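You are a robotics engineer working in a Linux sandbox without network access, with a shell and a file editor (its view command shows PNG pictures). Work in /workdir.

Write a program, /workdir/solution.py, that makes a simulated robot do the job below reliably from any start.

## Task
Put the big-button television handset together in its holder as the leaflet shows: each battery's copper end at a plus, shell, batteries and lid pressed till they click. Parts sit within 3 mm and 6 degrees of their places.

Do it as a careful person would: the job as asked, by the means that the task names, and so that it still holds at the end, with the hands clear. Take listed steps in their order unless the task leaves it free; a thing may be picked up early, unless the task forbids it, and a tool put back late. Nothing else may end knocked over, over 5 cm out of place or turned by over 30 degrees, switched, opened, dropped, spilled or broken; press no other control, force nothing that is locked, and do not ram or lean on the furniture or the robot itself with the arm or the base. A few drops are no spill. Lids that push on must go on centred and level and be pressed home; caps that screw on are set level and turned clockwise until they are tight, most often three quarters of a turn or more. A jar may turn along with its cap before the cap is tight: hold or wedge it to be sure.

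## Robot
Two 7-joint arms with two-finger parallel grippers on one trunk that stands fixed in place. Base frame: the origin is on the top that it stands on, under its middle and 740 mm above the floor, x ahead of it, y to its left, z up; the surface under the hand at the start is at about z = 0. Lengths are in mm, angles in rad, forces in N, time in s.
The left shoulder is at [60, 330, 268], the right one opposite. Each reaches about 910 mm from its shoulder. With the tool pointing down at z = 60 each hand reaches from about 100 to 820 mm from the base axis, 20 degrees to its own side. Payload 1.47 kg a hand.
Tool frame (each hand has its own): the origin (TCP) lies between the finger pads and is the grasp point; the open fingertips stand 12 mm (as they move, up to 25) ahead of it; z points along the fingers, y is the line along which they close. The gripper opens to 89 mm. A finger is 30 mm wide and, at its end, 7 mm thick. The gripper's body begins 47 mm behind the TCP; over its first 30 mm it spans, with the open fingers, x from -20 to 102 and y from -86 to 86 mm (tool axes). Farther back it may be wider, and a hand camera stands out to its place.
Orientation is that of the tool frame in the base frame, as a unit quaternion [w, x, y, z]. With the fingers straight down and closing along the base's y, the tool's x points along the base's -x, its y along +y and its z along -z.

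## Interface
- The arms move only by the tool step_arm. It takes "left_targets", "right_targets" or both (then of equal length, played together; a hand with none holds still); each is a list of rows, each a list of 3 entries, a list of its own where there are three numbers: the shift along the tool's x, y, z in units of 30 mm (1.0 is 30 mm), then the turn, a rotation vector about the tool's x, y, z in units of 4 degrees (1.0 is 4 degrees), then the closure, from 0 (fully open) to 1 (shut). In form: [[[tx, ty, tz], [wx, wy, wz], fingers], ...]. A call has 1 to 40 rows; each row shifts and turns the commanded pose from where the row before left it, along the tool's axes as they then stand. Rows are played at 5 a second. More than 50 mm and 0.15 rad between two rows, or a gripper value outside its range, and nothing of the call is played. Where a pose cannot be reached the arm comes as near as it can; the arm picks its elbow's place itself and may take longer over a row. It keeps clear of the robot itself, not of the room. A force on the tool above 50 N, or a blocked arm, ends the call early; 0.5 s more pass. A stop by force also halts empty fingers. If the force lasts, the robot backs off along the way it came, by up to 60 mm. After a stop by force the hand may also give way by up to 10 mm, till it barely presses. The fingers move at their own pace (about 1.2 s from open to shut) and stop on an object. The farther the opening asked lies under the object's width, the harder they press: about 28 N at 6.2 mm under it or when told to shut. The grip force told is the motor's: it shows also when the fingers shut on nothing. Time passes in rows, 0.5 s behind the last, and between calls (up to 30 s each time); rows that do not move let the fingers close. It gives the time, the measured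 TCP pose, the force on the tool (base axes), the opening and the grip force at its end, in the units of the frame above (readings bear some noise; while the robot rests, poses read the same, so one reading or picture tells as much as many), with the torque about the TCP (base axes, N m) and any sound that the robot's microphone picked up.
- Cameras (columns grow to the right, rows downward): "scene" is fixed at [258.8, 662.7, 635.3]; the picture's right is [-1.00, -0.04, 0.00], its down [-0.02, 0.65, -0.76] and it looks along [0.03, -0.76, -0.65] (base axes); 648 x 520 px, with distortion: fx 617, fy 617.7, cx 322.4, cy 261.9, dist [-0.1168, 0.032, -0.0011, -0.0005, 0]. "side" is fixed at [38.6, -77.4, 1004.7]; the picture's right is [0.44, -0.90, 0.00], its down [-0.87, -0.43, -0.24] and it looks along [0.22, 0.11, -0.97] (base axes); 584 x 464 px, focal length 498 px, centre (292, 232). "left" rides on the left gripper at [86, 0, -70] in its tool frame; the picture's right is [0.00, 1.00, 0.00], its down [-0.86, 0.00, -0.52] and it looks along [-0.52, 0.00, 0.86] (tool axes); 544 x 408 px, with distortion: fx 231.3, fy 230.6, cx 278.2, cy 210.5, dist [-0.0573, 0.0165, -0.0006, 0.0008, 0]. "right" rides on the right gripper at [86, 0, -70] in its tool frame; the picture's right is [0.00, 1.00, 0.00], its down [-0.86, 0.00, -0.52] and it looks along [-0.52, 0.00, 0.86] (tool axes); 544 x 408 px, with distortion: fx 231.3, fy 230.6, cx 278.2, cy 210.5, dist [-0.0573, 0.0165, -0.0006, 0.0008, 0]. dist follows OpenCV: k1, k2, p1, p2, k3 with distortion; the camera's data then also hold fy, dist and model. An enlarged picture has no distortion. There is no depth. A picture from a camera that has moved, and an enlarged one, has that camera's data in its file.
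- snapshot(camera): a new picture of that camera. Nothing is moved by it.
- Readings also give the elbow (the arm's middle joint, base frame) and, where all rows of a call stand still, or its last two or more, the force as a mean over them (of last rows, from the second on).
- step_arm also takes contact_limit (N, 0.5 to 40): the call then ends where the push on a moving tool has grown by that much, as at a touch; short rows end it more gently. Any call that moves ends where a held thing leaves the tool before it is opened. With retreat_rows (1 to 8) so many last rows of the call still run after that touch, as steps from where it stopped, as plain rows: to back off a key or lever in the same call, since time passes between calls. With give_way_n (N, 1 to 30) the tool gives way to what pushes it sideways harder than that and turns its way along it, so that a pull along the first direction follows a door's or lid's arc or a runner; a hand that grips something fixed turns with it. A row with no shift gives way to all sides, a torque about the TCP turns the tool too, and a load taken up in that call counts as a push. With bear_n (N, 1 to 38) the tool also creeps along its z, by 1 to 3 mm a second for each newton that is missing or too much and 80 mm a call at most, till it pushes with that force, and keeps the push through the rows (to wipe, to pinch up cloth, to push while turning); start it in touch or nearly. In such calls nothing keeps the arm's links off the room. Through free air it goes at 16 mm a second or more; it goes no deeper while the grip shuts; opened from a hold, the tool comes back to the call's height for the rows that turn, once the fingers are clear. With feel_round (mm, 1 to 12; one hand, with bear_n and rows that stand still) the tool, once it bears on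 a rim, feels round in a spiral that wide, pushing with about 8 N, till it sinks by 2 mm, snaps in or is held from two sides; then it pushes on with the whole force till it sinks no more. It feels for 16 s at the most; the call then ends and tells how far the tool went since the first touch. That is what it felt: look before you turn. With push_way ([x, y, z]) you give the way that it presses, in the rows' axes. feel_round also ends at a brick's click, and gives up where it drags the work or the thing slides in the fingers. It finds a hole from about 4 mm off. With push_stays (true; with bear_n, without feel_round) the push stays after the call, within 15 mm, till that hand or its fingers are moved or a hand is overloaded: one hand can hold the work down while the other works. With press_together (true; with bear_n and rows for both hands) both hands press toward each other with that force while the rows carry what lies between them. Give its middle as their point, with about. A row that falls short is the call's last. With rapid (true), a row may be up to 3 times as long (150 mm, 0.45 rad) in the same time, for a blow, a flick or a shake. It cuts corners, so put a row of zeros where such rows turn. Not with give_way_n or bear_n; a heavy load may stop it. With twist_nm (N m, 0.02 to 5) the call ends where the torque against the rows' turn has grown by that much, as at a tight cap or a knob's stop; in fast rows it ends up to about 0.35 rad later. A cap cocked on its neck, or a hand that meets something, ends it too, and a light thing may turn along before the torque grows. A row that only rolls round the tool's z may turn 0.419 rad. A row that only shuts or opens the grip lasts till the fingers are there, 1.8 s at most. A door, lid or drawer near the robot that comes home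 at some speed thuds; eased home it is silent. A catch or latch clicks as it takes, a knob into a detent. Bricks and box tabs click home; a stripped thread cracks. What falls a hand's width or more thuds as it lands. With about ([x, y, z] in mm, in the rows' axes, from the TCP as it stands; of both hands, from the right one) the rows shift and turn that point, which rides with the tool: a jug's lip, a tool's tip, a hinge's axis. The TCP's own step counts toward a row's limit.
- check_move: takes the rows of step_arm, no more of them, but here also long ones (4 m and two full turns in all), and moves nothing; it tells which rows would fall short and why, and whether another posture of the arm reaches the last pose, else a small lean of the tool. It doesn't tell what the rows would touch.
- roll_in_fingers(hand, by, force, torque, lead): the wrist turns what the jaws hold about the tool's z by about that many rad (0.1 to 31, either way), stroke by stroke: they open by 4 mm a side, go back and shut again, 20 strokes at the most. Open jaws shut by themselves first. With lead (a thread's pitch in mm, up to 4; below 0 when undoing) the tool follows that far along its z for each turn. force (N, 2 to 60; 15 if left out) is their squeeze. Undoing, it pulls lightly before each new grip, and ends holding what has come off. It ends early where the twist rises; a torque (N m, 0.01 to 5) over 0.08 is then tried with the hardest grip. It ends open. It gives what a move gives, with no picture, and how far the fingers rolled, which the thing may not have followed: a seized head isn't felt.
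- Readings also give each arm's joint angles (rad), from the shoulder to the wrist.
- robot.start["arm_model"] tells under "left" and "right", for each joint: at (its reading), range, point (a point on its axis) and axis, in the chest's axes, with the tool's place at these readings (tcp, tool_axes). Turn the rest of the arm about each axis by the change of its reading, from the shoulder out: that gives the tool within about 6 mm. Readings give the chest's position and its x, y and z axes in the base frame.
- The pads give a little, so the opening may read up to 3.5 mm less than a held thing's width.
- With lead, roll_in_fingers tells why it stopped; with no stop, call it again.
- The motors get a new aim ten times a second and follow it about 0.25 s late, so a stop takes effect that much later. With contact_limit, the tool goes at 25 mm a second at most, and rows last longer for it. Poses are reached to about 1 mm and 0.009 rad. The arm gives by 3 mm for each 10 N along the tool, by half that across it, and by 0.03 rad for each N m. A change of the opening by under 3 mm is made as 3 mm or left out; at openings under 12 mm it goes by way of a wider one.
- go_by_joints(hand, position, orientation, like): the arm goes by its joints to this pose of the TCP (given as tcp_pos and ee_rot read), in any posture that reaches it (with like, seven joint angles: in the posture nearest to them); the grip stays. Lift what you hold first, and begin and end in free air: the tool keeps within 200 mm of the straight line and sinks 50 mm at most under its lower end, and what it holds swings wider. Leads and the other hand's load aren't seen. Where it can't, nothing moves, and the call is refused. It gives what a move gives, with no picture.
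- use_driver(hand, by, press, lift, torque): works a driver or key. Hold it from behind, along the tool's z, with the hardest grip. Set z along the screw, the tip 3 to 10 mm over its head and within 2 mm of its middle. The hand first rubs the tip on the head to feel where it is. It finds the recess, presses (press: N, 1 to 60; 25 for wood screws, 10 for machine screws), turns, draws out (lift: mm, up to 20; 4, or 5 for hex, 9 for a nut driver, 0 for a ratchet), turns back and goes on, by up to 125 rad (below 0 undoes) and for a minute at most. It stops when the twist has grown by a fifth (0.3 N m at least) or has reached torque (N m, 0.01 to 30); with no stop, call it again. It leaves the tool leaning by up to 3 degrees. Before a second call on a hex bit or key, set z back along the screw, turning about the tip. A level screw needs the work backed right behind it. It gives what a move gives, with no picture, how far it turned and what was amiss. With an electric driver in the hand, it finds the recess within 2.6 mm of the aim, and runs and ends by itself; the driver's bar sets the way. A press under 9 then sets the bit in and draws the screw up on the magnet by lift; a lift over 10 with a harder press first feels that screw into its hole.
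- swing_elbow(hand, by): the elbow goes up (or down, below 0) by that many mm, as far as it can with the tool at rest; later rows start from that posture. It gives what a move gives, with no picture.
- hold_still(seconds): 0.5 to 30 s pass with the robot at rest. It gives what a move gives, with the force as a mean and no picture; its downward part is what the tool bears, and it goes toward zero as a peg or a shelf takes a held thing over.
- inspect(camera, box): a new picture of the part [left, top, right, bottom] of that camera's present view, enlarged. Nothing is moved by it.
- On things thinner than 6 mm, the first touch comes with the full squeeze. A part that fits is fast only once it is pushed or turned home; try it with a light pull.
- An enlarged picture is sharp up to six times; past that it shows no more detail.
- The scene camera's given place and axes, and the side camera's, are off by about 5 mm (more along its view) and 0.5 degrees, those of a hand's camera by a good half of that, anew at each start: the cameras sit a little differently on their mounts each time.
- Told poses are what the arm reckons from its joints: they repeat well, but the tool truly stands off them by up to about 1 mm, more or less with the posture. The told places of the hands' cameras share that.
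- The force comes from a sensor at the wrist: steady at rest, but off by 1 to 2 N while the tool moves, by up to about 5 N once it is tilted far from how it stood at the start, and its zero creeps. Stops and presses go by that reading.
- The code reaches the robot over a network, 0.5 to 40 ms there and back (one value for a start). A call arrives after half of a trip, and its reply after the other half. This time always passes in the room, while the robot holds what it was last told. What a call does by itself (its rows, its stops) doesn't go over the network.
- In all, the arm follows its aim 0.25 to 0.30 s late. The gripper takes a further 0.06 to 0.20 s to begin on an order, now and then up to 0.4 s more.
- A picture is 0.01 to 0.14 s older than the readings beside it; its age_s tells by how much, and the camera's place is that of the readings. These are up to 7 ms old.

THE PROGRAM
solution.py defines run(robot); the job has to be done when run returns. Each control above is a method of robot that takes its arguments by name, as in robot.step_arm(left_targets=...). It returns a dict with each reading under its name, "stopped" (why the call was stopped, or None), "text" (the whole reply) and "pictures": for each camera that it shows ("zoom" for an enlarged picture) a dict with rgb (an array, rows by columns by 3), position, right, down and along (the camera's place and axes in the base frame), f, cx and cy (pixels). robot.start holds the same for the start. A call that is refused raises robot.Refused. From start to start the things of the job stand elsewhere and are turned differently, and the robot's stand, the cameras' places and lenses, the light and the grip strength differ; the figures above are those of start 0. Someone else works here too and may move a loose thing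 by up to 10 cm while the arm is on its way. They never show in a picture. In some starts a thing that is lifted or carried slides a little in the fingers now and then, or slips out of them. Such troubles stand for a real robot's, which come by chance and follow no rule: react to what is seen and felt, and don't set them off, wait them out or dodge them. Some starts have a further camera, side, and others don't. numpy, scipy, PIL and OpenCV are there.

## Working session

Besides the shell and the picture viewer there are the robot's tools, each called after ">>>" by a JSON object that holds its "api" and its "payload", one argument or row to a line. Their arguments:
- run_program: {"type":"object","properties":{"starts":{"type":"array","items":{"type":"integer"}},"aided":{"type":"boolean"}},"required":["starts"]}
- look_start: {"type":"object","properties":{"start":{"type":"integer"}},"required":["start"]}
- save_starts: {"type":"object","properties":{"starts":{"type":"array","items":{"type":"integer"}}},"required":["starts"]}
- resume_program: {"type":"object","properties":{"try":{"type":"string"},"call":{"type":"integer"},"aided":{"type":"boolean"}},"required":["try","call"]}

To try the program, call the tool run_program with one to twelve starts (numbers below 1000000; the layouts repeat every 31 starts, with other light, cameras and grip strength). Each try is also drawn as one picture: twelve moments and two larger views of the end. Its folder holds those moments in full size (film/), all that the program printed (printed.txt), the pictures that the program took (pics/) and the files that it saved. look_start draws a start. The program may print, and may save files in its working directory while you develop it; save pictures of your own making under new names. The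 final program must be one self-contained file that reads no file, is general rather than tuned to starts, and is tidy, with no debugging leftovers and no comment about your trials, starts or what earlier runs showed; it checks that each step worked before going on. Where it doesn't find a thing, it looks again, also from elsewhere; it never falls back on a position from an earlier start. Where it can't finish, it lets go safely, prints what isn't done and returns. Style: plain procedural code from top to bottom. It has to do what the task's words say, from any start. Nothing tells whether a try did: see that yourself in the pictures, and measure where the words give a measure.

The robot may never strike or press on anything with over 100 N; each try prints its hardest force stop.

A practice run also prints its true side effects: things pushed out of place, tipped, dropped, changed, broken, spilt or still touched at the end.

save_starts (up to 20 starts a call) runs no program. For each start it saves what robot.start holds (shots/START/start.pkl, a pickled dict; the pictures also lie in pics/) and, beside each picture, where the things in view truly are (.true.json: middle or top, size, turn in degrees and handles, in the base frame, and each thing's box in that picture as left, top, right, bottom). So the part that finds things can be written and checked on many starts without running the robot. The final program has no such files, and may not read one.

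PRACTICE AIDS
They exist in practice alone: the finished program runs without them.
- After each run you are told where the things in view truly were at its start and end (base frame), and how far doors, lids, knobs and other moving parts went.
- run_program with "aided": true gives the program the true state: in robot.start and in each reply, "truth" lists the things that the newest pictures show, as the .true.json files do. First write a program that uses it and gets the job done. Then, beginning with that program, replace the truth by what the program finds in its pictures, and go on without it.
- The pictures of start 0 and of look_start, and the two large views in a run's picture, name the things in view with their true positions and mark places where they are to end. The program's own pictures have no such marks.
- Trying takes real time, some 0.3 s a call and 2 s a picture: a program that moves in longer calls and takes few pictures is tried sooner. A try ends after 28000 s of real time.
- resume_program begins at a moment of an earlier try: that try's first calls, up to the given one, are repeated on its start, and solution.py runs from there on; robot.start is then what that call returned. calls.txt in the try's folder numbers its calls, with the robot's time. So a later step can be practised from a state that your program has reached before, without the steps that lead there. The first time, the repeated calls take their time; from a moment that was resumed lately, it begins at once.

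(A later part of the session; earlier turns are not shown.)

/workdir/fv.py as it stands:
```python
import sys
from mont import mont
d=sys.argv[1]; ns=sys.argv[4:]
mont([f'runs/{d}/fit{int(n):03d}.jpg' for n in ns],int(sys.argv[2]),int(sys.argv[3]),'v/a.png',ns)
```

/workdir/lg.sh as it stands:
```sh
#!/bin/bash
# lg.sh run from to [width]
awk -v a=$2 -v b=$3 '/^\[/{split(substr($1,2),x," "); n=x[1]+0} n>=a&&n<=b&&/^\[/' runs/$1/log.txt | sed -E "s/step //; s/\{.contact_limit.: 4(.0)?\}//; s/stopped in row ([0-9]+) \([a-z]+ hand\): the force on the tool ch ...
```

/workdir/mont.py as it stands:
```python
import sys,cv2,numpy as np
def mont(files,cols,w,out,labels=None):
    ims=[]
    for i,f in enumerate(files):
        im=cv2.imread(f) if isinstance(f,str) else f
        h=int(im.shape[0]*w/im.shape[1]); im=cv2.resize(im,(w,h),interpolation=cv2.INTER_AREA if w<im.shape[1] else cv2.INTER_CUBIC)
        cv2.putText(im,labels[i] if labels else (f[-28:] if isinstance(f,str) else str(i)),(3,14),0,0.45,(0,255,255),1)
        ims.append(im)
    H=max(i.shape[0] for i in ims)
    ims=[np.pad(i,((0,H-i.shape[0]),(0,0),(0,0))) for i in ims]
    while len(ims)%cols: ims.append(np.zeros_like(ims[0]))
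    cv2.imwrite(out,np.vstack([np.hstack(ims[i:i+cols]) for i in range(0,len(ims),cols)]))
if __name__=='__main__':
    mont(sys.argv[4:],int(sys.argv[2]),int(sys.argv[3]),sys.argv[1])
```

>>> {"api": "run_program", "payload": {
  "starts": [115,116,119,120,121,122,124,126,127,128]
}}

```text
start 115: the program ran to its end; ended at 355 s after 269 calls; force stops 0; side effects: none; picture: runs/057_start115/film.png
truly, at the start (base frame, mm): round button middle [573.0, -196.0, 8.0], turned 111.0 degrees; rocker button middle [402.0, -174.0, 8.0], turned 77.0 degrees; rocker button middle [472.0, -197.0, 8.0], turned 162.0 degrees; big round button middle [449.0, -286.0, 8.0], turned 46.0 degrees; square button middle [525.0, -154.0, 8.0], turned -2.0 degrees; square button middle [373.0, -340.0, 8.0], turned -51.0 degrees; square button middle [367.0, -221.0, 8.0], turned -139.0 degrees; square button middle [544.0, -232.0, 8.0], turned 42.0 degrees; circuit board middle [668.0, -300.0, 17.0], turned -48.0 degrees; handset back shell middle [459.0, -531.0, 10.0], turned -36.0 degrees; copper-ended battery middle [613.0, -609.0, 13.0], turned -50.0 degrees; copper-ended battery middle [687.0, -620.0, 5.0], turned 41.0 degrees; battery lid middle [697.0, -538.0, 18.0], turned -50.0 degrees; handset front shell middle [598.0, -378.0, 24.0], turned -45.0 degrees; handset leaflet middle [763.0, -170.0, 133.0], turned -44.0 degrees; battery rest middle [658.0, -570.0, 9.0], turned -50.0 degrees
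truly, at the end (base frame, mm): round button middle [658.0, -422.0, 19.0], turned 46.0 degrees; rocker button middle [617.0, -416.0, 19.0], turned -45.0 degrees; rocker button middle [635.0, -398.0, 19.0], turned 135.0 degrees; big round button middle [599.0, -380.0, 19.0], turned 46.0 degrees; square button middle [586.0, -349.0, 19.0], turned -45.0 degrees; square button middle [568.0, -366.0, 19.0], turned -45.0 degrees; square button middle [566.0, -329.0, 19.0], turned -135.0 degrees; square button middle [548.0, -346.0, 19.0], turned 45.0 degrees; circuit board middle [598.0, -379.0, 32.0], turned -45.0 degrees; handset back shell middle [598.0, -378.0, 33.0], turned -45.0 degrees; copper-ended battery middle [568.0, -338.0, 37.0], turned 135.0 degrees; copper-ended battery middle [558.0, -349.0, 37.0], turned -45.0 degrees; battery lid middle [563.0, -344.0, 43.0], turned -45.0 degrees
The handset is put together.

start 116: the program ran to its end; ended at 355 s after 274 calls; force stops 0; side effects: none; picture: runs/057_start116/film.png
truly, at the start (base frame, mm): round button middle [513.0, -188.0, 8.0], turned 78.0 degrees; rocker button middle [305.0, -398.0, 8.0], turned 174.0 degrees; rocker button middle [488.0, -109.0, 8.0], turned -38.0 degrees; big round button middle [373.0, -303.0, 8.0], turned -65.0 degrees; square button middle [355.0, -161.0, 8.0], turned 94.0 degrees; square button middle [361.0, -357.0, 8.0], turned -175.0 degrees; square button middle [318.0, -312.0, 8.0], turned -2.0 degrees; square button middle [446.0, -181.0, 8.0], turned -32.0 degrees; circuit board middle [651.0, -276.0, 17.0], turned -47.0 degrees; handset back shell middle [420.0, -479.0, 10.0], turned -156.0 degrees; copper-ended battery middle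 [560.0, -654.0, 5.0], turned 128.0 degrees; copper-ended battery middle [745.0, -541.0, 5.0], turned 141.0 degrees; battery lid middle [717.0, -445.0, 18.0], turned -49.0 degrees; handset leaflet middle [767.0, -189.0, 133.0], turned -44.0 degrees; ribbed rest middle [651.0, -276.0, 6.0], turned -47.0 degrees; handset front shell middle [562.0, -343.0, 24.0], turned -45.0 degrees
truly, at the end (base frame, mm): round button middle [622.0, -386.0, 19.0], turned 47.0 degrees; rocker button middle [600.0, -362.0, 19.0], turned 135.0 degrees; rocker button middle [582.0, -380.0, 19.0], turned -45.0 degrees; big round button middle [564.0, -344.0, 19.0], turned -43.0 degrees; square button middle [550.0, -313.0, 19.0], turned 45.0 degrees; square button middle [533.0, -330.0, 19.0], turned -135.0 degrees; square button middle [530.0, -293.0, 19.0], turned -45.0 degrees; square button middle [512.0, -311.0, 19.0], turned -45.0 degrees; circuit board middle [563.0, -343.0, 32.0], turned -45.0 degrees; handset back shell middle [563.0, -343.0, 33.0], turned -44.0 degrees; copper-ended battery middle [533.0, -303.0, 37.0], turned 136.0 degrees; copper-ended battery middle [523.0, -313.0, 37.0], turned -44.0 degrees; battery lid middle [528.0, -308.0, 43.0], turned -44.0 degrees
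The handset is put together.

start 119: the program ran to its end; ended at 720 s after 531 calls; force stops 0; side effects: none; picture: runs/057_start119/film.png
truly, at the start (base frame, mm): round button middle [402.0, 153.0, 8.0], turned 38.0 degrees; rocker button middle [167.0, 239.0, 8.0], turned -95.0 degrees; rocker button middle [327.0, 254.0, 8.0], turned -82.0 degrees; big round button middle [204.0, 100.0, 8.0], turned -124.0 degrees; square button middle [448.0, 249.0, 8.0], turned -33.0 degrees; square button middle [108.0, 128.0, 8.0], turned -53.0 degrees; square button middle [250.0, 203.0, 8.0], turned -8.0 degrees; square button middle [326.0, 198.0, 8.0], turned -122.0 degrees; circuit board middle [409.0, 6.0, 17.0], turned -89.0 degrees; handset back shell middle [125.0, -56.0, 10.0], turned -98.0 degrees; copper-ended battery middle [211.0, -236.0, 5.0], turned 133.0 degrees; copper-ended battery middle [340.0, -163.0, 13.0], turned -80.0 degrees; battery lid middle [389.0, -162.0, 18.0], turned -82.0 degrees; handset leaflet middle [569.0, 6.0, 133.0], turned -88.0 degrees; router middle [524.0, -288.0, 80.0], turned -90.0 degrees; battery rest middle [340.0, -168.0, 9.0], turned -82.0 degrees
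truly, at the end (base frame, mm): round button middle [316.0, -63.0, 19.0], turned -2.0 degrees; rocker button middle [318.0, -30.0, 19.0], turned -90.0 degrees; big round button middle [305.0, 8.0, 19.0], turned -85.0 degrees; square button middle [318.0, 40.0, 19.0], turned -2.0 degrees; square button middle [318.0, 68.0, 19.0], turned 0.0 degrees; square button middle [293.0, 68.0, 19.0], turned 180.0 degrees; circuit board middle [305.0, 10.0, 32.0], turned -90.0 degrees; handset back shell middle [305.0, 10.0, 33.0], turned -90.0 degrees; copper-ended battery middle [298.0, 59.0, 37.0], turned -89.0 degrees; copper-ended battery middle [312.0, 59.0, 37.0], turned 90.0 degrees; battery lid middle [305.0, 59.0, 44.0], turned -90.0 degrees; network plug middle [360.0, -473.0, 7.0], turned -90.0 degrees
85 down second rocker; 262 go held thing l; 266 down first battery; 268 show first battery; 285 down first battery; 390 go ; 436 go ; 484 go ; 487 go ; 487 drag battery lid; 510 down battery lid; The handset is put together.

start 120: the program ran to its end; ended at 383 s after 289 calls; force stops 0; side effects: none; picture: runs/057_start120/film.png
truly, at the start (base frame, mm): round button middle [441.0, 128.0, 8.0], turned -25.0 degrees; rocker button middle [144.0, 117.0, 8.0], turned -87.0 degrees; rocker button middle [395.0, 112.0, 8.0], turned 55.0 degrees; big round button middle [340.0, 110.0, 8.0], turned -72.0 degrees; square button middle [380.0, 201.0, 8.0], turned 133.0 degrees; square button middle [240.0, 107.0, 8.0], turned 15.0 degrees; square button middle [241.0, 177.0, 8.0], turned 25.0 degrees; square button middle [445.0, 84.0, 8.0], turned 108.0 degrees; circuit board middle [459.0, -57.0, 17.0], turned -89.0 degrees; handset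 back shell middle [173.0, -47.0, 10.0], turned -149.0 degrees; copper-ended battery middle [247.0, -154.0, 5.0], turned 37.0 degrees; copper-ended battery middle [446.0, -285.0, 5.0], turned 178.0 degrees; battery lid middle [359.0, -220.0, 18.0], turned -91.0 degrees; handset leaflet middle [600.0, -24.0, 133.0], turned -89.0 degrees; handset front shell middle [355.0, -40.0, 24.0], turned -90.0 degrees; router middle [574.0, -338.0, 80.0], turned -90.0 degrees
truly, at the end (base frame, mm): round button middle [366.0, -112.0, 19.0], turned 1.0 degrees; rocker button middle [343.0, -80.0, 19.0], turned -90.0 degrees; rocker button middle [368.0, -79.0, 19.0], turned 90.0 degrees; big round button middle [356.0, -41.0, 19.0], turned -90.0 degrees; square button middle [368.0, -9.0, 19.0], turned 90.0 degrees; square button middle [343.0, -9.0, 19.0], turned 0.0 degrees; square button middle [368.0, 19.0, 19.0], turned 0.0 degrees; square button middle [343.0, 18.0, 19.0], turned 90.0 degrees; circuit board middle [356.0, -39.0, 32.0], turned -90.0 degrees; handset back shell middle [355.0, -39.0, 33.0], turned -90.0 degrees; copper-ended battery middle [348.0, 10.0, 37.0], turned -90.0 degrees; copper-ended battery middle [362.0, 10.0, 37.0], turned 90.0 degrees; battery lid middle [355.0, 10.0, 43.0], turned -90.0 degrees; video lead middle [294.0, -405.0, 3.0]
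The handset is put together.

start 121: the program ran to its end; ended at 456 s after 322 calls; force stops 0; side effects: none; picture: runs/057_start121/film.png
truly, at the start (base frame, mm): round button middle [410.0, 189.0, 8.0], turned -91.0 degrees; rocker button middle [237.0, 173.0, 8.0], turned 32.0 degrees; rocker button middle [450.0, 93.0, 8.0], turned 32.0 degrees; big round button middle [280.0, 98.0, 8.0], turned -116.0 degrees; square button middle [457.0, 155.0, 8.0], turned 117.0 degrees; square button middle [130.0, 109.0, 8.0], turned 18.0 degrees; square button middle [424.0, 224.0, 8.0], turned -91.0 degrees; square button middle [385.0, 128.0, 8.0], turned -42.0 degrees; circuit board middle [445.0, -65.0, 17.0], turned -90.0 degrees; handset back shell middle [159.0, -18.0, 10.0], turned 56.0 degrees; copper-ended battery middle [256.0, -213.0, 13.0], turned -93.0 degrees; copper-ended battery middle [414.0, -292.0, 5.0], turned -140.0 degrees; battery lid middle [365.0, -218.0, 18.0], turned -93.0 degrees; handset front shell middle [355.0, -40.0, 24.0], turned -90.0 degrees; handset leaflet middle [613.0, -44.0, 133.0], turned -93.0 degrees; battery rest middle [315.0, -216.0, 9.0], turned -93.0 degrees
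truly, at the end (base frame, mm): round button middle [366.0, -112.0, 19.0], turned -87.0 degrees; rocker button middle [368.0, -80.0, 19.0], turned 90.0 degrees; rocker button middle [343.0, -80.0, 19.0], turned 90.0 degrees; big round button middle [355.0, -42.0, 19.0], turned -90.0 degrees; square button middle [367.0, -10.0, 19.0], turned 89.0 degrees; square button middle [343.0, -10.0, 19.0], turned 0.0 degrees; square button middle [367.0, 18.0, 19.0], turned -90.0 degrees; square button middle [342.0, 18.0, 19.0], turned -90.0 degrees; circuit board middle [355.0, -40.0, 32.0], turned -90.0 degrees; handset back shell middle [355.0, -39.0, 33.0], turned -90.0 degrees; copper-ended battery middle [348.0, 10.0, 37.0], turned -90.0 degrees; copper-ended battery middle [362.0, 10.0, 37.0], turned 90.0 degrees; battery lid middle [355.0, 10.0, 43.0], turned -90.0 degrees; network plug middle [410.0, -523.0, 7.0], turned -90.0 degrees; video lead middle [293.0, -405.0, 3.0]
83 loca second rocker; 261 loca second battery; 281 down second battery; The handset is put together.

start 122: the program ran to its end; ended at 463 s after 336 calls; force stops 0; side effects: none; picture: runs/057_start122/film.png
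truly, at the start (base frame, mm): round button middle [430.0, 124.0, 8.0], turned -33.0 degrees; rocker button middle [287.0, 82.0, 8.0], turned -76.0 degrees; rocker button middle [477.0, 178.0, 8.0], turned 1.0 degrees; big round button middle [189.0, 12.0, 8.0], turned -100.0 degrees; square button middle [407.0, 192.0, 8.0], turned 162.0 degrees; square button middle [220.0, 64.0, 8.0], turned 163.0 degrees; square button middle [270.0, 156.0, 8.0], turned 133.0 degrees; square button middle [352.0, 147.0, 8.0], turned 32.0 degrees; circuit board middle [447.0, -15.0, 17.0], turned -92.0 degrees; handset back shell middle [171.0, -130.0, 10.0], turned -77.0 degrees; copper-ended battery middle [340.0, -240.0, 13.0], turned 169.0 degrees; copper-ended battery middle [233.0, -306.0, 5.0], turned 169.0 degrees; battery lid middle [438.0, -202.0, 18.0], turned -88.0 degrees; battery rest middle [388.0, -204.0, 9.0], turned -88.0 degrees; router middle [574.0, -338.0, 80.0], turned -90.0 degrees; handset leaflet middle [617.0, -62.0, 133.0], turned -90.0 degrees
truly, at the end (base frame, mm): round button middle [366.0, -113.0, 19.0], turned -97.0 degrees; rocker button middle [368.0, -80.0, 19.0], turned -90.0 degrees; rocker button middle [342.0, -79.0, 19.0], turned -90.0 degrees; big round button middle [355.0, -41.0, 19.0], turned -90.0 degrees; square button middle [368.0, -9.0, 19.0], turned -179.0 degrees; square button middle [342.0, -9.0, 19.0], turned 180.0 degrees; square button middle [368.0, 19.0, 19.0], turned 90.0 degrees; square button middle [342.0, 19.0, 19.0], turned 0.0 degrees; circuit board middle [355.0, -39.0, 32.0], turned -90.0 degrees; handset back shell middle [355.0, -39.0, 33.0], turned -90.0 degrees; copper-ended battery middle [347.0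, 10.0, 37.0], turned -90.0 degrees; copper-ended battery middle [362.0, 10.0, 37.0], turned 90.0 degrees; battery lid middle [355.0, 10.0, 43.0], turned -89.0 degrees; network plug middle [410.0, -523.0, 7.0], turned -90.0 degrees; video lead middle [294.0, -405.0, 3.0]
275 down second battery; 299 loca battery lid; The handset is put together.

start 124: the program ran to its end; ended at 433 s after 317 calls; force stops 0; side effects: none; picture: runs/057_start124/film.png
truly, at the start (base frame, mm): round button middle [478.0, 65.0, 8.0], turned 172.0 degrees; rocker button middle [356.0, 202.0, 8.0], turned -58.0 degrees; rocker button middle [412.0, 118.0, 8.0], turned 179.0 degrees; big round button middle [332.0, 151.0, 8.0], turned -110.0 degrees; square button middle [454.0, 213.0, 8.0], turned 127.0 degrees; square button middle [253.0, 35.0, 8.0], turned 92.0 degrees; square button middle [239.0, 149.0, 8.0], turned -70.0 degrees; square button middle [251.0, 0.0, 8.0], turned -167.0 degrees; circuit board middle [461.0, -56.0, 17.0], turned -89.0 degrees; handset back shell middle [168.0, -37.0, 10.0], turned -109.0 degrees; copper-ended battery middle [199.0, -187.0, 5.0], turned -44.0 degrees; copper-ended battery middle [237.0, -294.0, 5.0], turned 53.0 degrees; battery lid middle [411.0, -214.0, 18.0], turned -91.0 degrees; handset leaflet middle [614.0, 5.0, 133.0], turned -94.0 degrees; handset front shell middle [355.0, -40.0, 24.0], turned -90.0 degrees; battery rest middle [361.0, -213.0, 9.0], turned -91.0 degrees
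truly, at the end (base frame, mm): round button middle [367.0, -113.0, 19.0], turned -178.0 degrees; rocker button middle [368.0, -80.0, 19.0], turned -89.0 degrees; rocker button middle [343.0, -80.0, 19.0], turned 90.0 degrees; big round button middle [356.0, -42.0, 19.0], turned -89.0 degrees; square button middle [368.0, -10.0, 19.0], turned 91.0 degrees; square button middle [343.0, -10.0, 19.0], turned 90.0 degrees; square button middle [368.0, 18.0, 19.0], turned -89.0 degrees; square button middle [343.0, 18.0, 19.0], turned 179.0 degrees; circuit board middle [356.0, -40.0, 32.0], turned -90.0 degrees; handset back shell middle [356.0, -40.0, 33.0], turned -90.0 degrees; copper-ended battery middle [363.0, 9.0, 37.0], turned 90.0 degrees; copper-ended battery middle [348.0, 9.0, 37.0], turned -90.0 degrees; battery lid middle [355.0, 9.0, 43.0], turned -90.0 degrees; network plug middle [410.0, -523.0, 7.0], turned -90.0 degrees; video lead middle [294.0, -405.0, 3.0]
255 down first battery; The handset is put together.

start 126: the program ran to its end; ended at 432 s after 308 calls; force stops 0; side effects: none; picture: runs/057_start126/film.png
truly, at the start (base frame, mm): round button middle [454.0, 145.0, 8.0], turned 14.0 degrees; rocker button middle [191.0, 158.0, 8.0], turned -78.0 degrees; rocker button middle [410.0, 200.0, 8.0], turned -99.0 degrees; big round button middle [249.0, 50.0, 8.0], turned -96.0 degrees; square button middle [333.0, 224.0, 8.0], turned 122.0 degrees; square button middle [171.0, 61.0, 8.0], turned -119.0 degrees; square button middle [320.0, 161.0, 8.0], turned 109.0 degrees; square button middle [487.0, 105.0, 8.0], turned -105.0 degrees; circuit board middle [474.0, -20.0, 17.0], turned -86.0 degrees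; handset back shell middle [183.0, -101.0, 10.0], turned 105.0 degrees; copper-ended battery middle [337.0, -322.0, 5.0], turned -55.0 degrees; copper-ended battery middle [363.0, -216.0, 13.0], turned -100.0 degrees; battery lid middle [427.0, -228.0, 18.0], turned -100.0 degrees; router middle [574.0, -338.0, 80.0], turned -90.0 degrees; battery rest middle [378.0, -219.0, 9.0], turned -100.0 degrees; video plug middle [408.0, -353.0, 6.0], turned -90.0 degrees
truly, at the end (base frame, mm): round button middle [367.0, -113.0, 19.0], turned 3.0 degrees; rocker button middle [368.0, -80.0, 19.0], turned -91.0 degrees; rocker button middle [343.0, -80.0, 19.0], turned -90.0 degrees; big round button middle [356.0, -42.0, 19.0], turned -91.0 degrees; square button middle [368.0, -9.0, 19.0], turned 89.0 degrees; square button middle [343.0, -9.0, 19.0], turned 180.0 degrees; square button middle [368.0, 18.0, 19.0], turned 90.0 degrees; square button middle [343.0, 19.0, 19.0], turned -90.0 degrees; circuit board middle [355.0, -39.0, 32.0], turned -90.0 degrees; handset back shell middle [356.0, -39.0, 33.0], turned -90.0 degrees; copper-ended battery middle [363.0, 10.0, 37.0], turned 90.0 degrees; copper-ended battery middle [348.0, 10.0, 37.0], turned -91.0 degrees; battery lid middle [355.0, 10.0, 43.0], turned -90.0 degrees; network plug middle [410.0, -523.0, 7.0], turned -90.0 degrees; video lead middle [294.0, -405.0, 3.0]
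90 gras second rocker; The handset is put together.

start 127: the program ran to its end; ended at 482 s after 340 calls; force stops 0; side effects: none; picture: runs/057_start127/film.png
truly, at the start (base frame, mm): round button middle [453.0, 143.0, 8.0], turned -138.0 degrees; rocker button middle [200.0, 164.0, 8.0], turned 74.0 degrees; rocker button middle [272.0, 175.0, 8.0], turned -100.0 degrees; big round button middle [316.0, 148.0, 8.0], turned -75.0 degrees; square button middle [443.0, 186.0, 8.0], turned -13.0 degrees; square button middle [221.0, 81.0, 8.0], turned 86.0 degrees; square button middle [375.0, 238.0, 8.0], turned -139.0 degrees; square button middle [273.0, 118.0, 8.0], turned -111.0 degrees; circuit board middle [469.0, -42.0, 17.0], turned -89.0 degrees; handset back shell middle [152.0, -64.0, 10.0], turned -110.0 degrees; copper-ended battery middle [281.0, -273.0, 12.0], turned 105.0 degrees; copper-ended battery middle [376.0, -307.0, 5.0], turned 151.0 degrees; battery lid middle [390.0, -206.0, 18.0], turned -78.0 degrees; handset front shell middle [355.0, -40.0, 24.0], turned -90.0 degrees; handset leaflet middle [618.0, 5.0, 133.0], turned -93.0 degrees; battery rest middle [341.0, -216.0, 9.0], turned -78.0 degrees
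truly, at the end (base frame, mm): round button middle [365.0, -112.0, 19.0], turned -179.0 degrees; rocker button middle [342.0, -79.0, 19.0], turned 90.0 degrees; rocker button middle [367.0, -79.0, 19.0], turned -90.0 degrees; big round button middle [355.0, -41.0, 19.0], turned -89.0 degrees; square button middle [367.0, -10.0, 19.0], turned 0.0 degrees; square button middle [342.0, -10.0, 19.0], turned 90.0 degrees; square button middle [367.0, 19.0, 19.0], turned -179.0 degrees; square button middle [342.0, 19.0, 19.0], turned -90.0 degrees; circuit board middle [354.0, -39.0, 32.0], turned -90.0 degrees; handset back shell middle [355.0, -39.0, 33.0], turned -90.0 degrees; copper-ended battery middle [347.0, 10.0, 37.0], turned -90.0 degrees; copper-ended battery middle [362.0, 10.0, 37.0], turned 90.0 degrees; battery lid middle [354.0, 10.0, 43.0], turned -90.0 degrees; network plug middle [410.0, -523.0, 7.0], turned -90.0 degrees; video lead middle [293.0, -405.0, 3.0]
244 sits first battery; 250 down first battery; 296 go held thing l; 300 down battery lid; 302 show battery lid; 319 down battery lid; The handset is put together.

start 128: the program ran to its end; ended at 462 s after 321 calls; force stops 0; side effects: none; picture: runs/057_start128/film.png
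truly, at the start (base frame, mm): round button middle [493.0, 177.0, 8.0], turned 77.0 degrees; rocker button middle [109.0, 140.0, 8.0], turned 158.0 degrees; rocker button middle [421.0, 149.0, 8.0], turned 25.0 degrees; big round button middle [324.0, 117.0, 8.0], turned -79.0 degrees; square button middle [463.0, 251.0, 8.0], turned -61.0 degrees; square button middle [274.0, 179.0, 8.0], turned -23.0 degrees; square button middle [234.0, 176.0, 8.0], turned -28.0 degrees; square button middle [389.0, 88.0, 8.0], turned 91.0 degrees; circuit board middle [461.0, -25.0, 17.0], turned -85.0 degrees; handset back shell middle [205.0, 10.0, 10.0], turned -132.0 degrees; copper-ended battery middle [332.0, -276.0, 11.0], turned -94.0 degrees; copper-ended battery middle [440.0, -292.0, 5.0], turned 174.0 degrees; battery lid middle [464.0, -227.0, 18.0], turned -89.0 degrees; handset front shell middle [355.0, -40.0, 24.0], turned -90.0 degrees; handset leaflet middle [628.0, -3.0, 133.0], turned -89.0 degrees; battery rest middle [414.0, -228.0, 9.0], turned -89.0 degrees
truly, at the end (base frame, mm): round button middle [367.0, -114.0, 19.0], turned 88.0 degrees; rocker button middle [368.0, -80.0, 19.0], turned 90.0 degrees; rocker button middle [343.0, -80.0, 19.0], turned 90.0 degrees; big round button middle [356.0, -42.0, 19.0], turned -91.0 degrees; square button middle [368.0, -10.0, 19.0], turned -90.0 degrees; square button middle [343.0, -10.0, 19.0], turned 0.0 degrees; square button middle [368.0, 18.0, 19.0], turned 0.0 degrees; square button middle [343.0, 18.0, 19.0], turned 90.0 degrees; circuit board middle [356.0, -40.0, 32.0], turned -90.0 degrees; handset back shell middle [356.0, -40.0, 33.0], turned -90.0 degrees; copper-ended battery middle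 [348.0, 9.0, 37.0], turned -90.0 degrees; copper-ended battery middle [362.0, 9.0, 37.0], turned 90.0 degrees; battery lid middle [356.0, 8.0, 44.0], turned -89.0 degrees; network plug middle [410.0, -523.0, 7.0], turned -90.0 degrees; video lead middle [293.0, -405.0, 3.0]
221 lowe back shell; 227 down back shell; The handset is put together.
```

```bash
cd /workdir; ./lg.sh 057_start119 330 512 135 | grep -v "look_down\|no colour" | awk '!/identify/ || $5>0.55' | head -70
```

```text
[330 501s] no reach plan right (4.82,-291.83,75.32 y0.02 t0.0,-0.0)
[331 502s] swin r straighten/plan/pick_up 0 (696.87,-147.59,299.22 y-14.85 t-0.1,0.1) F [ 0.3 -0.2 -0.2] o 88.8 J-1.0,-0.4,-0.2 {'hand'
[332 502s] no reach plan right (4.82,-291.83,73.67 y90.02 t0.0,0.0)
[333 502s] no reach plan right (4.82,-291.83,73.67 y-89.98 t-0.0,-0.0)
[334 502s] no reach plan right (4.82,-291.83,75.32 y-179.98 t-0.0,0.0)
[335 502s] no reach plan right (4.82,-280.83,73.67 y90.02 t0.0,0.0)
[336 502s] no reach plan right (15.82,-291.83,75.32 y0.02 t0.0,-0.0)
[337 502s] no reach plan right (4.82,-280.83,73.67 y-89.98 t-0.0,-0.0)
[338 502s] no reach plan right (4.82,-273.49,72.13 y90.02 t22.0,0.0)
[339 502s] no reach plan right (4.82,-283.69,76.25 y90.02 t22.0,0.0)
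[340 502s] no reach plan right (-6.18,-291.84,75.32 y0.02 t0.0,-0.0)
[341 502s] no reach plan right (4.83,-302.83,73.67 y90.02 t0.0,0.0)
[342 502s] no reach plan right (4.83,-299.98,76.25 y-89.98 t22.0,-0.0)
[343 502s] no reach plan right (15.82,-291.83,75.32 y-179.98 t-0.0,0.0)
[344 502s] no reach plan right (4.82,-289.78,80.37 y-89.98 t22.0,-0.0)
[345 502s] no reach plan right (4.83,-302.83,73.67 y-89.98 t-0.0,-0.0)
[346 502s] no reach plan right (13.59,-291.83,77.77 y0.02 t22.0,-0.0)
[347 512s] swin l straighten/plan/pick_up 0 (-640.19,-59.95,299.92 y-179.89 t0.0,0.2) F [-0.7 -0.2 0.3] o 64.8 J-0.6,-0.4,-0.4 {'hand':
[348 512s] no reach plan left (4.82,-280.83,73.67 y90.02 t0.0,0.0)
[349 513s] swin l straighten/plan/pick_up 0 (-640.19,-59.95,299.92 y-179.73 t-0.1,0.2) F [-0.6 -0.1 0.3] o 64.8 J-0.6,-0.4,-0.4 {'hand'
[350 513s] no reach plan left (15.82,-291.83,75.32 y-179.98 t-0.0,0.0)
[351 515s] swin l straighten/plan/pick_up 0 (-640.29,-59.95,299.92 y-179.73 t-0.1,0.2) F [-0.6 -0.2 0.4] o 64.8 J-0.6,-0.4,-0.4 {'hand'
[352 515s] no reach plan left (4.82,-280.83,73.67 y-89.98 t-0.0,-0.0)
[353 516s] swin l straighten/plan/pick_up 0 (-640.19,-59.95,299.92 y-179.73 t-0.1,0.2) F [-0.6 -0.1 0.4] o 64.8 J-0.6,-0.4,-0.4 {'hand'
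[354 516s] no reach plan left (4.82,-273.49,72.13 y90.02 t22.0,0.0)
[355 518s] swin l straighten/plan/pick_up 0 (-640.19,-59.95,299.92 y-179.73 t-0.1,0.2) F [-0.5 -0.2 0.4] o 64.8 J-0.6,-0.4,-0.4 {'hand'
[356 518s] no reach plan left (4.82,-283.69,76.25 y90.02 t22.0,0.0)
[357 519s] swin l straighten/plan/pick_up 0 (-640.19,-59.95,299.92 y-179.73 t-0.1,0.2) F [-0.4 -0.3 0.3] o 64.8 J-0.6,-0.4,-0.4 {'hand'
[358 519s] no reach plan left (-6.18,-291.84,75.32 y-179.98 t-0.0,0.0)
[359 520s] swin l straighten/plan/pick_up 0 (-640.19,-59.95,299.92 y-179.73 t-0.1,0.2) F [-0.5 -0.3 0.3] o 64.8 J-0.6,-0.4,-0.4 {'hand'
[360 520s] no reach plan left (4.83,-302.83,73.67 y90.02 t0.0,0.0)
[361 522s] swin l straighten/plan/pick_up 0 (-640.19,-59.95,299.92 y-179.73 t-0.1,0.2) F [-0.5 -0.3 0.3] o 64.8 J-0.6,-0.4,-0.4 {'hand'
[362 522s] no reach plan left (15.82,-291.83,75.32 y0.02 t0.0,-0.0)
[363 523s] swin l straighten/plan/pick_up 0 (-640.19,-59.95,299.92 y-179.73 t-0.1,0.2) F [-0.6 -0.3 0.4] o 64.8 J-0.6,-0.4,-0.4 {'hand'
[364 523s] no reach plan left (4.83,-299.98,76.25 y-89.98 t22.0,-0.0)
[365 524s] swin l straighten/plan/pick_up 0 (-640.19,-59.95,299.92 y-179.73 t-0.1,0.2) F [-0.7 -0.3 0.3] o 64.8 J-0.6,-0.4,-0.4 {'hand'
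[366 524s] no reach plan left (4.82,-289.78,80.37 y-89.98 t22.0,-0.0)
[367 526s] swin l straighten/plan/pick_up 0 (-640.29,-59.95,299.92 y-179.73 t-0.1,0.2) F [-0.7 -0.4 0.4] o 64.8 J-0.6,-0.4,-0.4 {'hand'
[368 526s] no reach plan left (4.83,-302.83,73.67 y-89.98 t-0.0,-0.0)
[369 527s] swin l straighten/plan/pick_up 0 (-640.19,-59.95,299.92 y-179.73 t-0.1,0.2) F [-0.7 -0.3 0.4] o 64.8 J-0.6,-0.4,-0.4 {'hand'
[370 527s] no reach plan left (-3.94,-291.84,77.77 y-179.98 t22.0,0.0)
[371 528s] swin l straighten/plan/pick_up 0 (-640.29,-59.95,299.92 y-179.73 t-0.1,0.2) F [-0.6 -0.2 0.4] o 64.8 J-0.6,-0.4,-0.4 {'hand'
[372 528s] no reach plan left (6.26,-291.83,81.89 y-179.98 t22.0,0.0)
[373 530s] swin l straighten/plan/pick_up 0 (-640.19,-59.95,299.92 y-179.73 t-0.1,0.2) F [-0.5 -0.3 0.3] o 64.8 J-0.6,-0.4,-0.4 {'hand'
[374 530s] no reach plan left (4.82,-293.88,80.37 y90.02 t22.0,0.0)
[375 531s] swin l straighten/plan/pick_up 0 (-640.29,-59.95,299.92 y-179.73 t-0.1,0.2) F [-0.6 -0.3 0.3] o 64.8 J-0.6,-0.4,-0.4 {'hand'
[376 531s] no reach plan left (13.59,-291.83,77.77 y0.02 t22.0,-0.0)
[377 533s] swin l straighten/plan/pick_up 0 (-640.29,-59.95,299.92 y-179.73 t-0.1,0.2) F [-0.6 -0.3 0.4] o 64.8 J-0.6,-0.4,-0.4 {'hand'
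[378 533s] no reach plan left (-6.18,-291.84,75.32 y0.02 t0.0,-0.0)
[379 534s] swin l straighten/plan/pick_up 0 (-640.29,-59.95,299.92 y-179.73 t-0.1,0.2) F [-0.7 -0.5 0.3] o 64.8 J-0.6,-0.4,-0.4 {'hand'
[380 534s] no reach plan left (23.79,-291.83,73.65 y0.02 t22.0,-0.0)
[381 535s] swin l straighten/plan/pick_up 0 (-640.29,-59.95,299.92 y-179.73 t-0.1,0.2) F [-0.6 -0.3 0.4] o 64.8 J-0.6,-0.4,-0.4 {'hand'
[382 535s] no reach plan left (4.83,-310.18,72.13 y-89.98 t22.0,-0.0)
[383 537s] swin l straighten/plan/pick_up 0 (-640.19,-59.95,299.92 y-179.73 t-0.1,0.2) F [-0.6 -0.4 0.5] o 64.8 J-0.6,-0.4,-0.4 {'hand'
[384 537s] no reach plan left (3.39,-291.83,81.89 y-179.98 t-22.0,0.0)
[385 538s] swin l straighten/plan/pick_up 0 (-640.19,-59.95,299.92 y-179.73 t-0.1,0.2) F [-0.7 -0.4 0.4] o 64.8 J-0.6,-0.4,-0.4 {'hand'
[386 538s] no reach plan left (4.82,-288.37,84.65 y90.02 t35.0,0.0)
[386 538s] ==== plan battery lid left 270 (35, 11, 0) (4.82,-291.83,17.92 y-179.98 t0.0,0.0)
[387 539s] swin l straighten/go/hover 0 (-640.19,-59.95,299.92 y-179.73 t-0.1,0.2) F [-0.7 -0.4 0.3] o 64.8 J-0.6,-0.4,-0.4 {'hand': 'l
[388 543s] l go/hover 15 (-48.60,-0.46,98.52 y90.33 t-0.1,-0.1) F [-0.5 -0.1 0.4] o 59.6 J0.3,-0.1,0.6 
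[389 543s] fit#124 measure_base BACK 0.88 (0.93,0.46,22.97 y0.52 t0.0,-0.0) d (0.50,0.36,-0.00 y0.02 t0.0,-0.0)
[389 543s] fit#125 measure_base BACK 0.88 (0.93,0.48,22.97 y0.53 t0.0,-0.0) d (-0.00,-0.12,-0.00 y0.03 t0.0,-0.0)
[390 546s] l go/hover 14 (4.37,-258.37,86.62 y89.96 t35.0,0.1) F [-0.4 -0.3 -0.2] o 74.8 J0.4,-0.1,0.8 
[390 546s] GO FAILED left (4.82,-288.37,84.65 y90.02 t35.0,0.0) at (4.37,-258.37,86.62 y89.96 t35.0,0.1) [ 0.44 -0.1 0.84 2.62 0.82 0.9
[391 546s] no reach plan left (3.39,-291.83,81.89 y0.02 t22.0,-0.0)
[392 546s] no reach plan left (-14.14,-291.84,73.65 y-179.98 t22.0,0.0)
[393 546s] no reach plan left (13.59,-291.83,77.77 y-179.98 t-22.0,0.0)
[394 546s] no reach plan left (4.82,-293.88,80.37 y-89.98 t-22.0,-0.0)
[395 557s] l go/park 40 (-641.59,-61.76,298.52 y-179.73 t0.3,0.0) F [-0.6 -0.4 0.6] o 74.8 J-0.2,-0.5,-0.7 
[396 557s] no reach plan right (23.79,-291.83,73.65 y0.02 t22.0,-0.0)
```

```bash
cd /workdir; grep "LID" runs/057_start119/log.txt | cut -c1-110; ./lg.sh 057_start119 430 512 130 | grep -v "look_down\|no colour\|no reach\|swin\|fit#"; n=$(grep "LID" runs/057_start119/log.txt | sed -E 's/.*fit#([0-9]+).*/\1/' | tr '\n' ' '); rm -f v/a.png; python fv.py 057_start119 4 380 $n
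```

```text
[105 136s] fit#53 identify LID 0.64 (4.82,-291.83,17.92 y-179.98 t0.0,0.0) d (7.17,9.56,0.00 y0.78 t0.0,0.0)
[492 642s] fit#130 identify* LID 0.50 (-79.81,-2.26,44.57 y89.80 t0.4,-1.9) d (-8.15,-3.29,26.66 y-5.08 t0.4,-
[493 642s] fit#131 identify* LID 0.75 (3.41,-293.24,15.90 y177.65 t7.7,6.4) d (9.73,10.56,-2.02 y-1.73 t7.7,6.
[497 648s] fit#132 identify* LID 0.86 (166.94,80.44,24.04 y-172.16 t1.4,-1.8) d (1.97,0.76,6.13 y1.26 t1.4,-1.
[500 652s] fit#133 identify* LID 0.87 (169.97,83.61,18.16 y-172.60 t2.0,-5.9) d (-3.58,-2.54,-5.88 y-0.34 t0.6
[515 678s] fit#136 locate LID 0.84 (39.23,-110.51,3.87 y-173.28 t0.0,0.0) d (0.65,0.37,0.17 y-0.68 t0.0,0.0)
[519 686s] fit#137 sits_well LID 0.58 (-48.16,0.56,53.97 y-179.95 t-0.1,-0.0) d (-1.00,-0.09,-0.00 y-0.05 t-0.
[525 703s] fit#138 shows_seated LID 0.65 (-49.26,-0.80,42.93 y-179.53 t-0.0,0.0) d (0.69,0.51,-0.04 y0.04 t-0.
[432 572s] ==== plan battery lid left 90 (-22, 11, 0) (4.82,-291.83,17.92 y-179.98 t0.0,0.0)
[433 580s] l go/hover 15 (-49.60,-0.56,95.72 y-89.44 t-0.3,-0.3) F [-0.9 -0.4 0.7] o 59.6 J-0.7,-1.0,1.4 
[436 584s] l go/hover 11 (1.77,-258.17,78.72 y-90.12 t-21.7,0.0) F [-0.8 -0.3 0.1] o 74.8 J0.2,-0.4,1.2 
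[436 584s] GO FAILED left (4.82,-273.49,72.13 y-89.98 t-22.0,-0.0) at (1.77,-258.17,78.72 y-90.12 t-21.7,0.0) [ 0.23 -0.38 1.19 2.
[454 602s] l go/park 37 (-641.49,-61.36,298.02 y-179.73 t0.3,0.2) F [-0.9 -0.4 0.8] o 74.8 J0.5,-1.0,-1.0 
[479 613s] ==== plan battery lid left 180 (-35, -11, 0) (4.82,-291.83,17.92 y-179.98 t0.0,0.0)
[480 621s] l go/hover 24 (-49.60,-0.96,98.12 y0.19 t0.3,0.2) F [-0.6 -0.6 0.7] o 59.6 J-0.7,-1.1,1.4 
[483 630s] l go/hover 40 (-15.94,-195.60,91.02 y119.08 t-23.2,-0.0) F [-1.3 0.1 0.7] o 64.8 J0.7,-0.2,0.9 
[484 631s] l go/hover 11 (-15.74,-195.70,91.02 y119.08 t-23.2,-0.0) F [-1.3 0.3 0.7] o 64.8 J0.7,-0.2,0.9 
[484 631s] GO FAILED left (0.41,-291.84,86.00 y0.02 t-35.0,-0.0) at (-15.74,-195.70,91.02 y119.08 t-23.2,-0.0) [ 0.72 -0.22 0.91 2
[485 636s] l set_opening/touch/drag 1 (-15.84,-195.70,90.92 y119.08 t-23.2,-0.0) F [-1.3 0.3 0.7] o 0.0 J0.7,-0.2,0.9 
[487 637s] l go/touch 12 (-15.84,-195.70,90.92 y119.08 t-23.2,-0.0) F [-1.3 0.2 0.7] o 0.0 J0.7,-0.2,0.9 
[487 637s] GO FAILED left (4.82,-291.83,87.22 y60.02 t-0.0,-0.0) at (-15.84,-195.70,90.92 y119.08 t-23.2,-0.0) [ 0.72 -0.22 0.91 2
[501 652s] ==== plan battery lid left 0 (0, 0, 0) TRAIL (169.97,83.61,18.16 y-172.60 t2.0,-5.9)
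[502 658s] l go/hover 13 (170.75,81.04,94.72 y-172.27 t-1.8,-6.1) F [-1. -0.3 0.3] o 64.8 J1.0,0.5,-0.0 
[503 662s] l creep/grasp 18 (170.55,81.54,38.22 y-172.92 t-1.8,-6.0) F [-1. -0.2 0.5] o 58.8 J1.0,0.6,-0.0 
[504 664s] l set_opening/holding/gras 1 (170.55,81.34,38.12 y-172.78 t-2.1,-6.1) F [-1.1 -0.3 0.6] o 45.2 J1.0,0.6,-0.0 
[505 666s] l set_opening/holding/set_ 1 (170.55,81.34,38.12 y-172.78 t-2.1,-6.1) F [-1. -0.3 0.7] o 45.2 J1.0,0.6,-0.0 
[506 669s] l go/set_down 15 (39.10,-110.70,38.92 y-172.60 t-0.4,0.1) F [-0.9 -0.4 0.4] o 45.2 J1.1,0.1,0.1 
[507 670s] l set_opening/holding/set_ 1 (39.30,-110.60,39.12 y-172.60 t-0.3,0.1) F [-0.8 -0.4 0.5] o 45.2 J1.1,0.1,0.1 
[508 672s] l creep/set_down 12 (39.50,-110.10,26.82 y-172.60 t0.2,-0.2) F [-0.8 -0.1 1.3] o 45.2 J1.1,0.1,0.1 TOUCH 9
[509 674s] l set_opening/let_go/set_d 1 (39.50,-110.10,26.82 y-172.60 t0.2,-0.2) F [-0.8 -0.3 0.5] o 53.6 J1.1,0.1,0.1 
[510 675s] l slide/lift/let_go 4 (38.90,-110.40,56.92 y-172.60 t0.2,-0.2) F [-0.8 -0.6 0.4] o 53.6 J1.1,0.0,0.2 
[511 675s] ==== plan battery lid left 0 (0, 0, 0) (39.82,-110.06,3.70 y-172.60 t0.0,0.0)
[512 676s] l go/hover 5 (-48.80,0.14,100.72 y-179.57 t-0.2,0.2) F [-0.6 -0.7 0.5] o 59.6 J0.9,-0.1,-0.0 
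```

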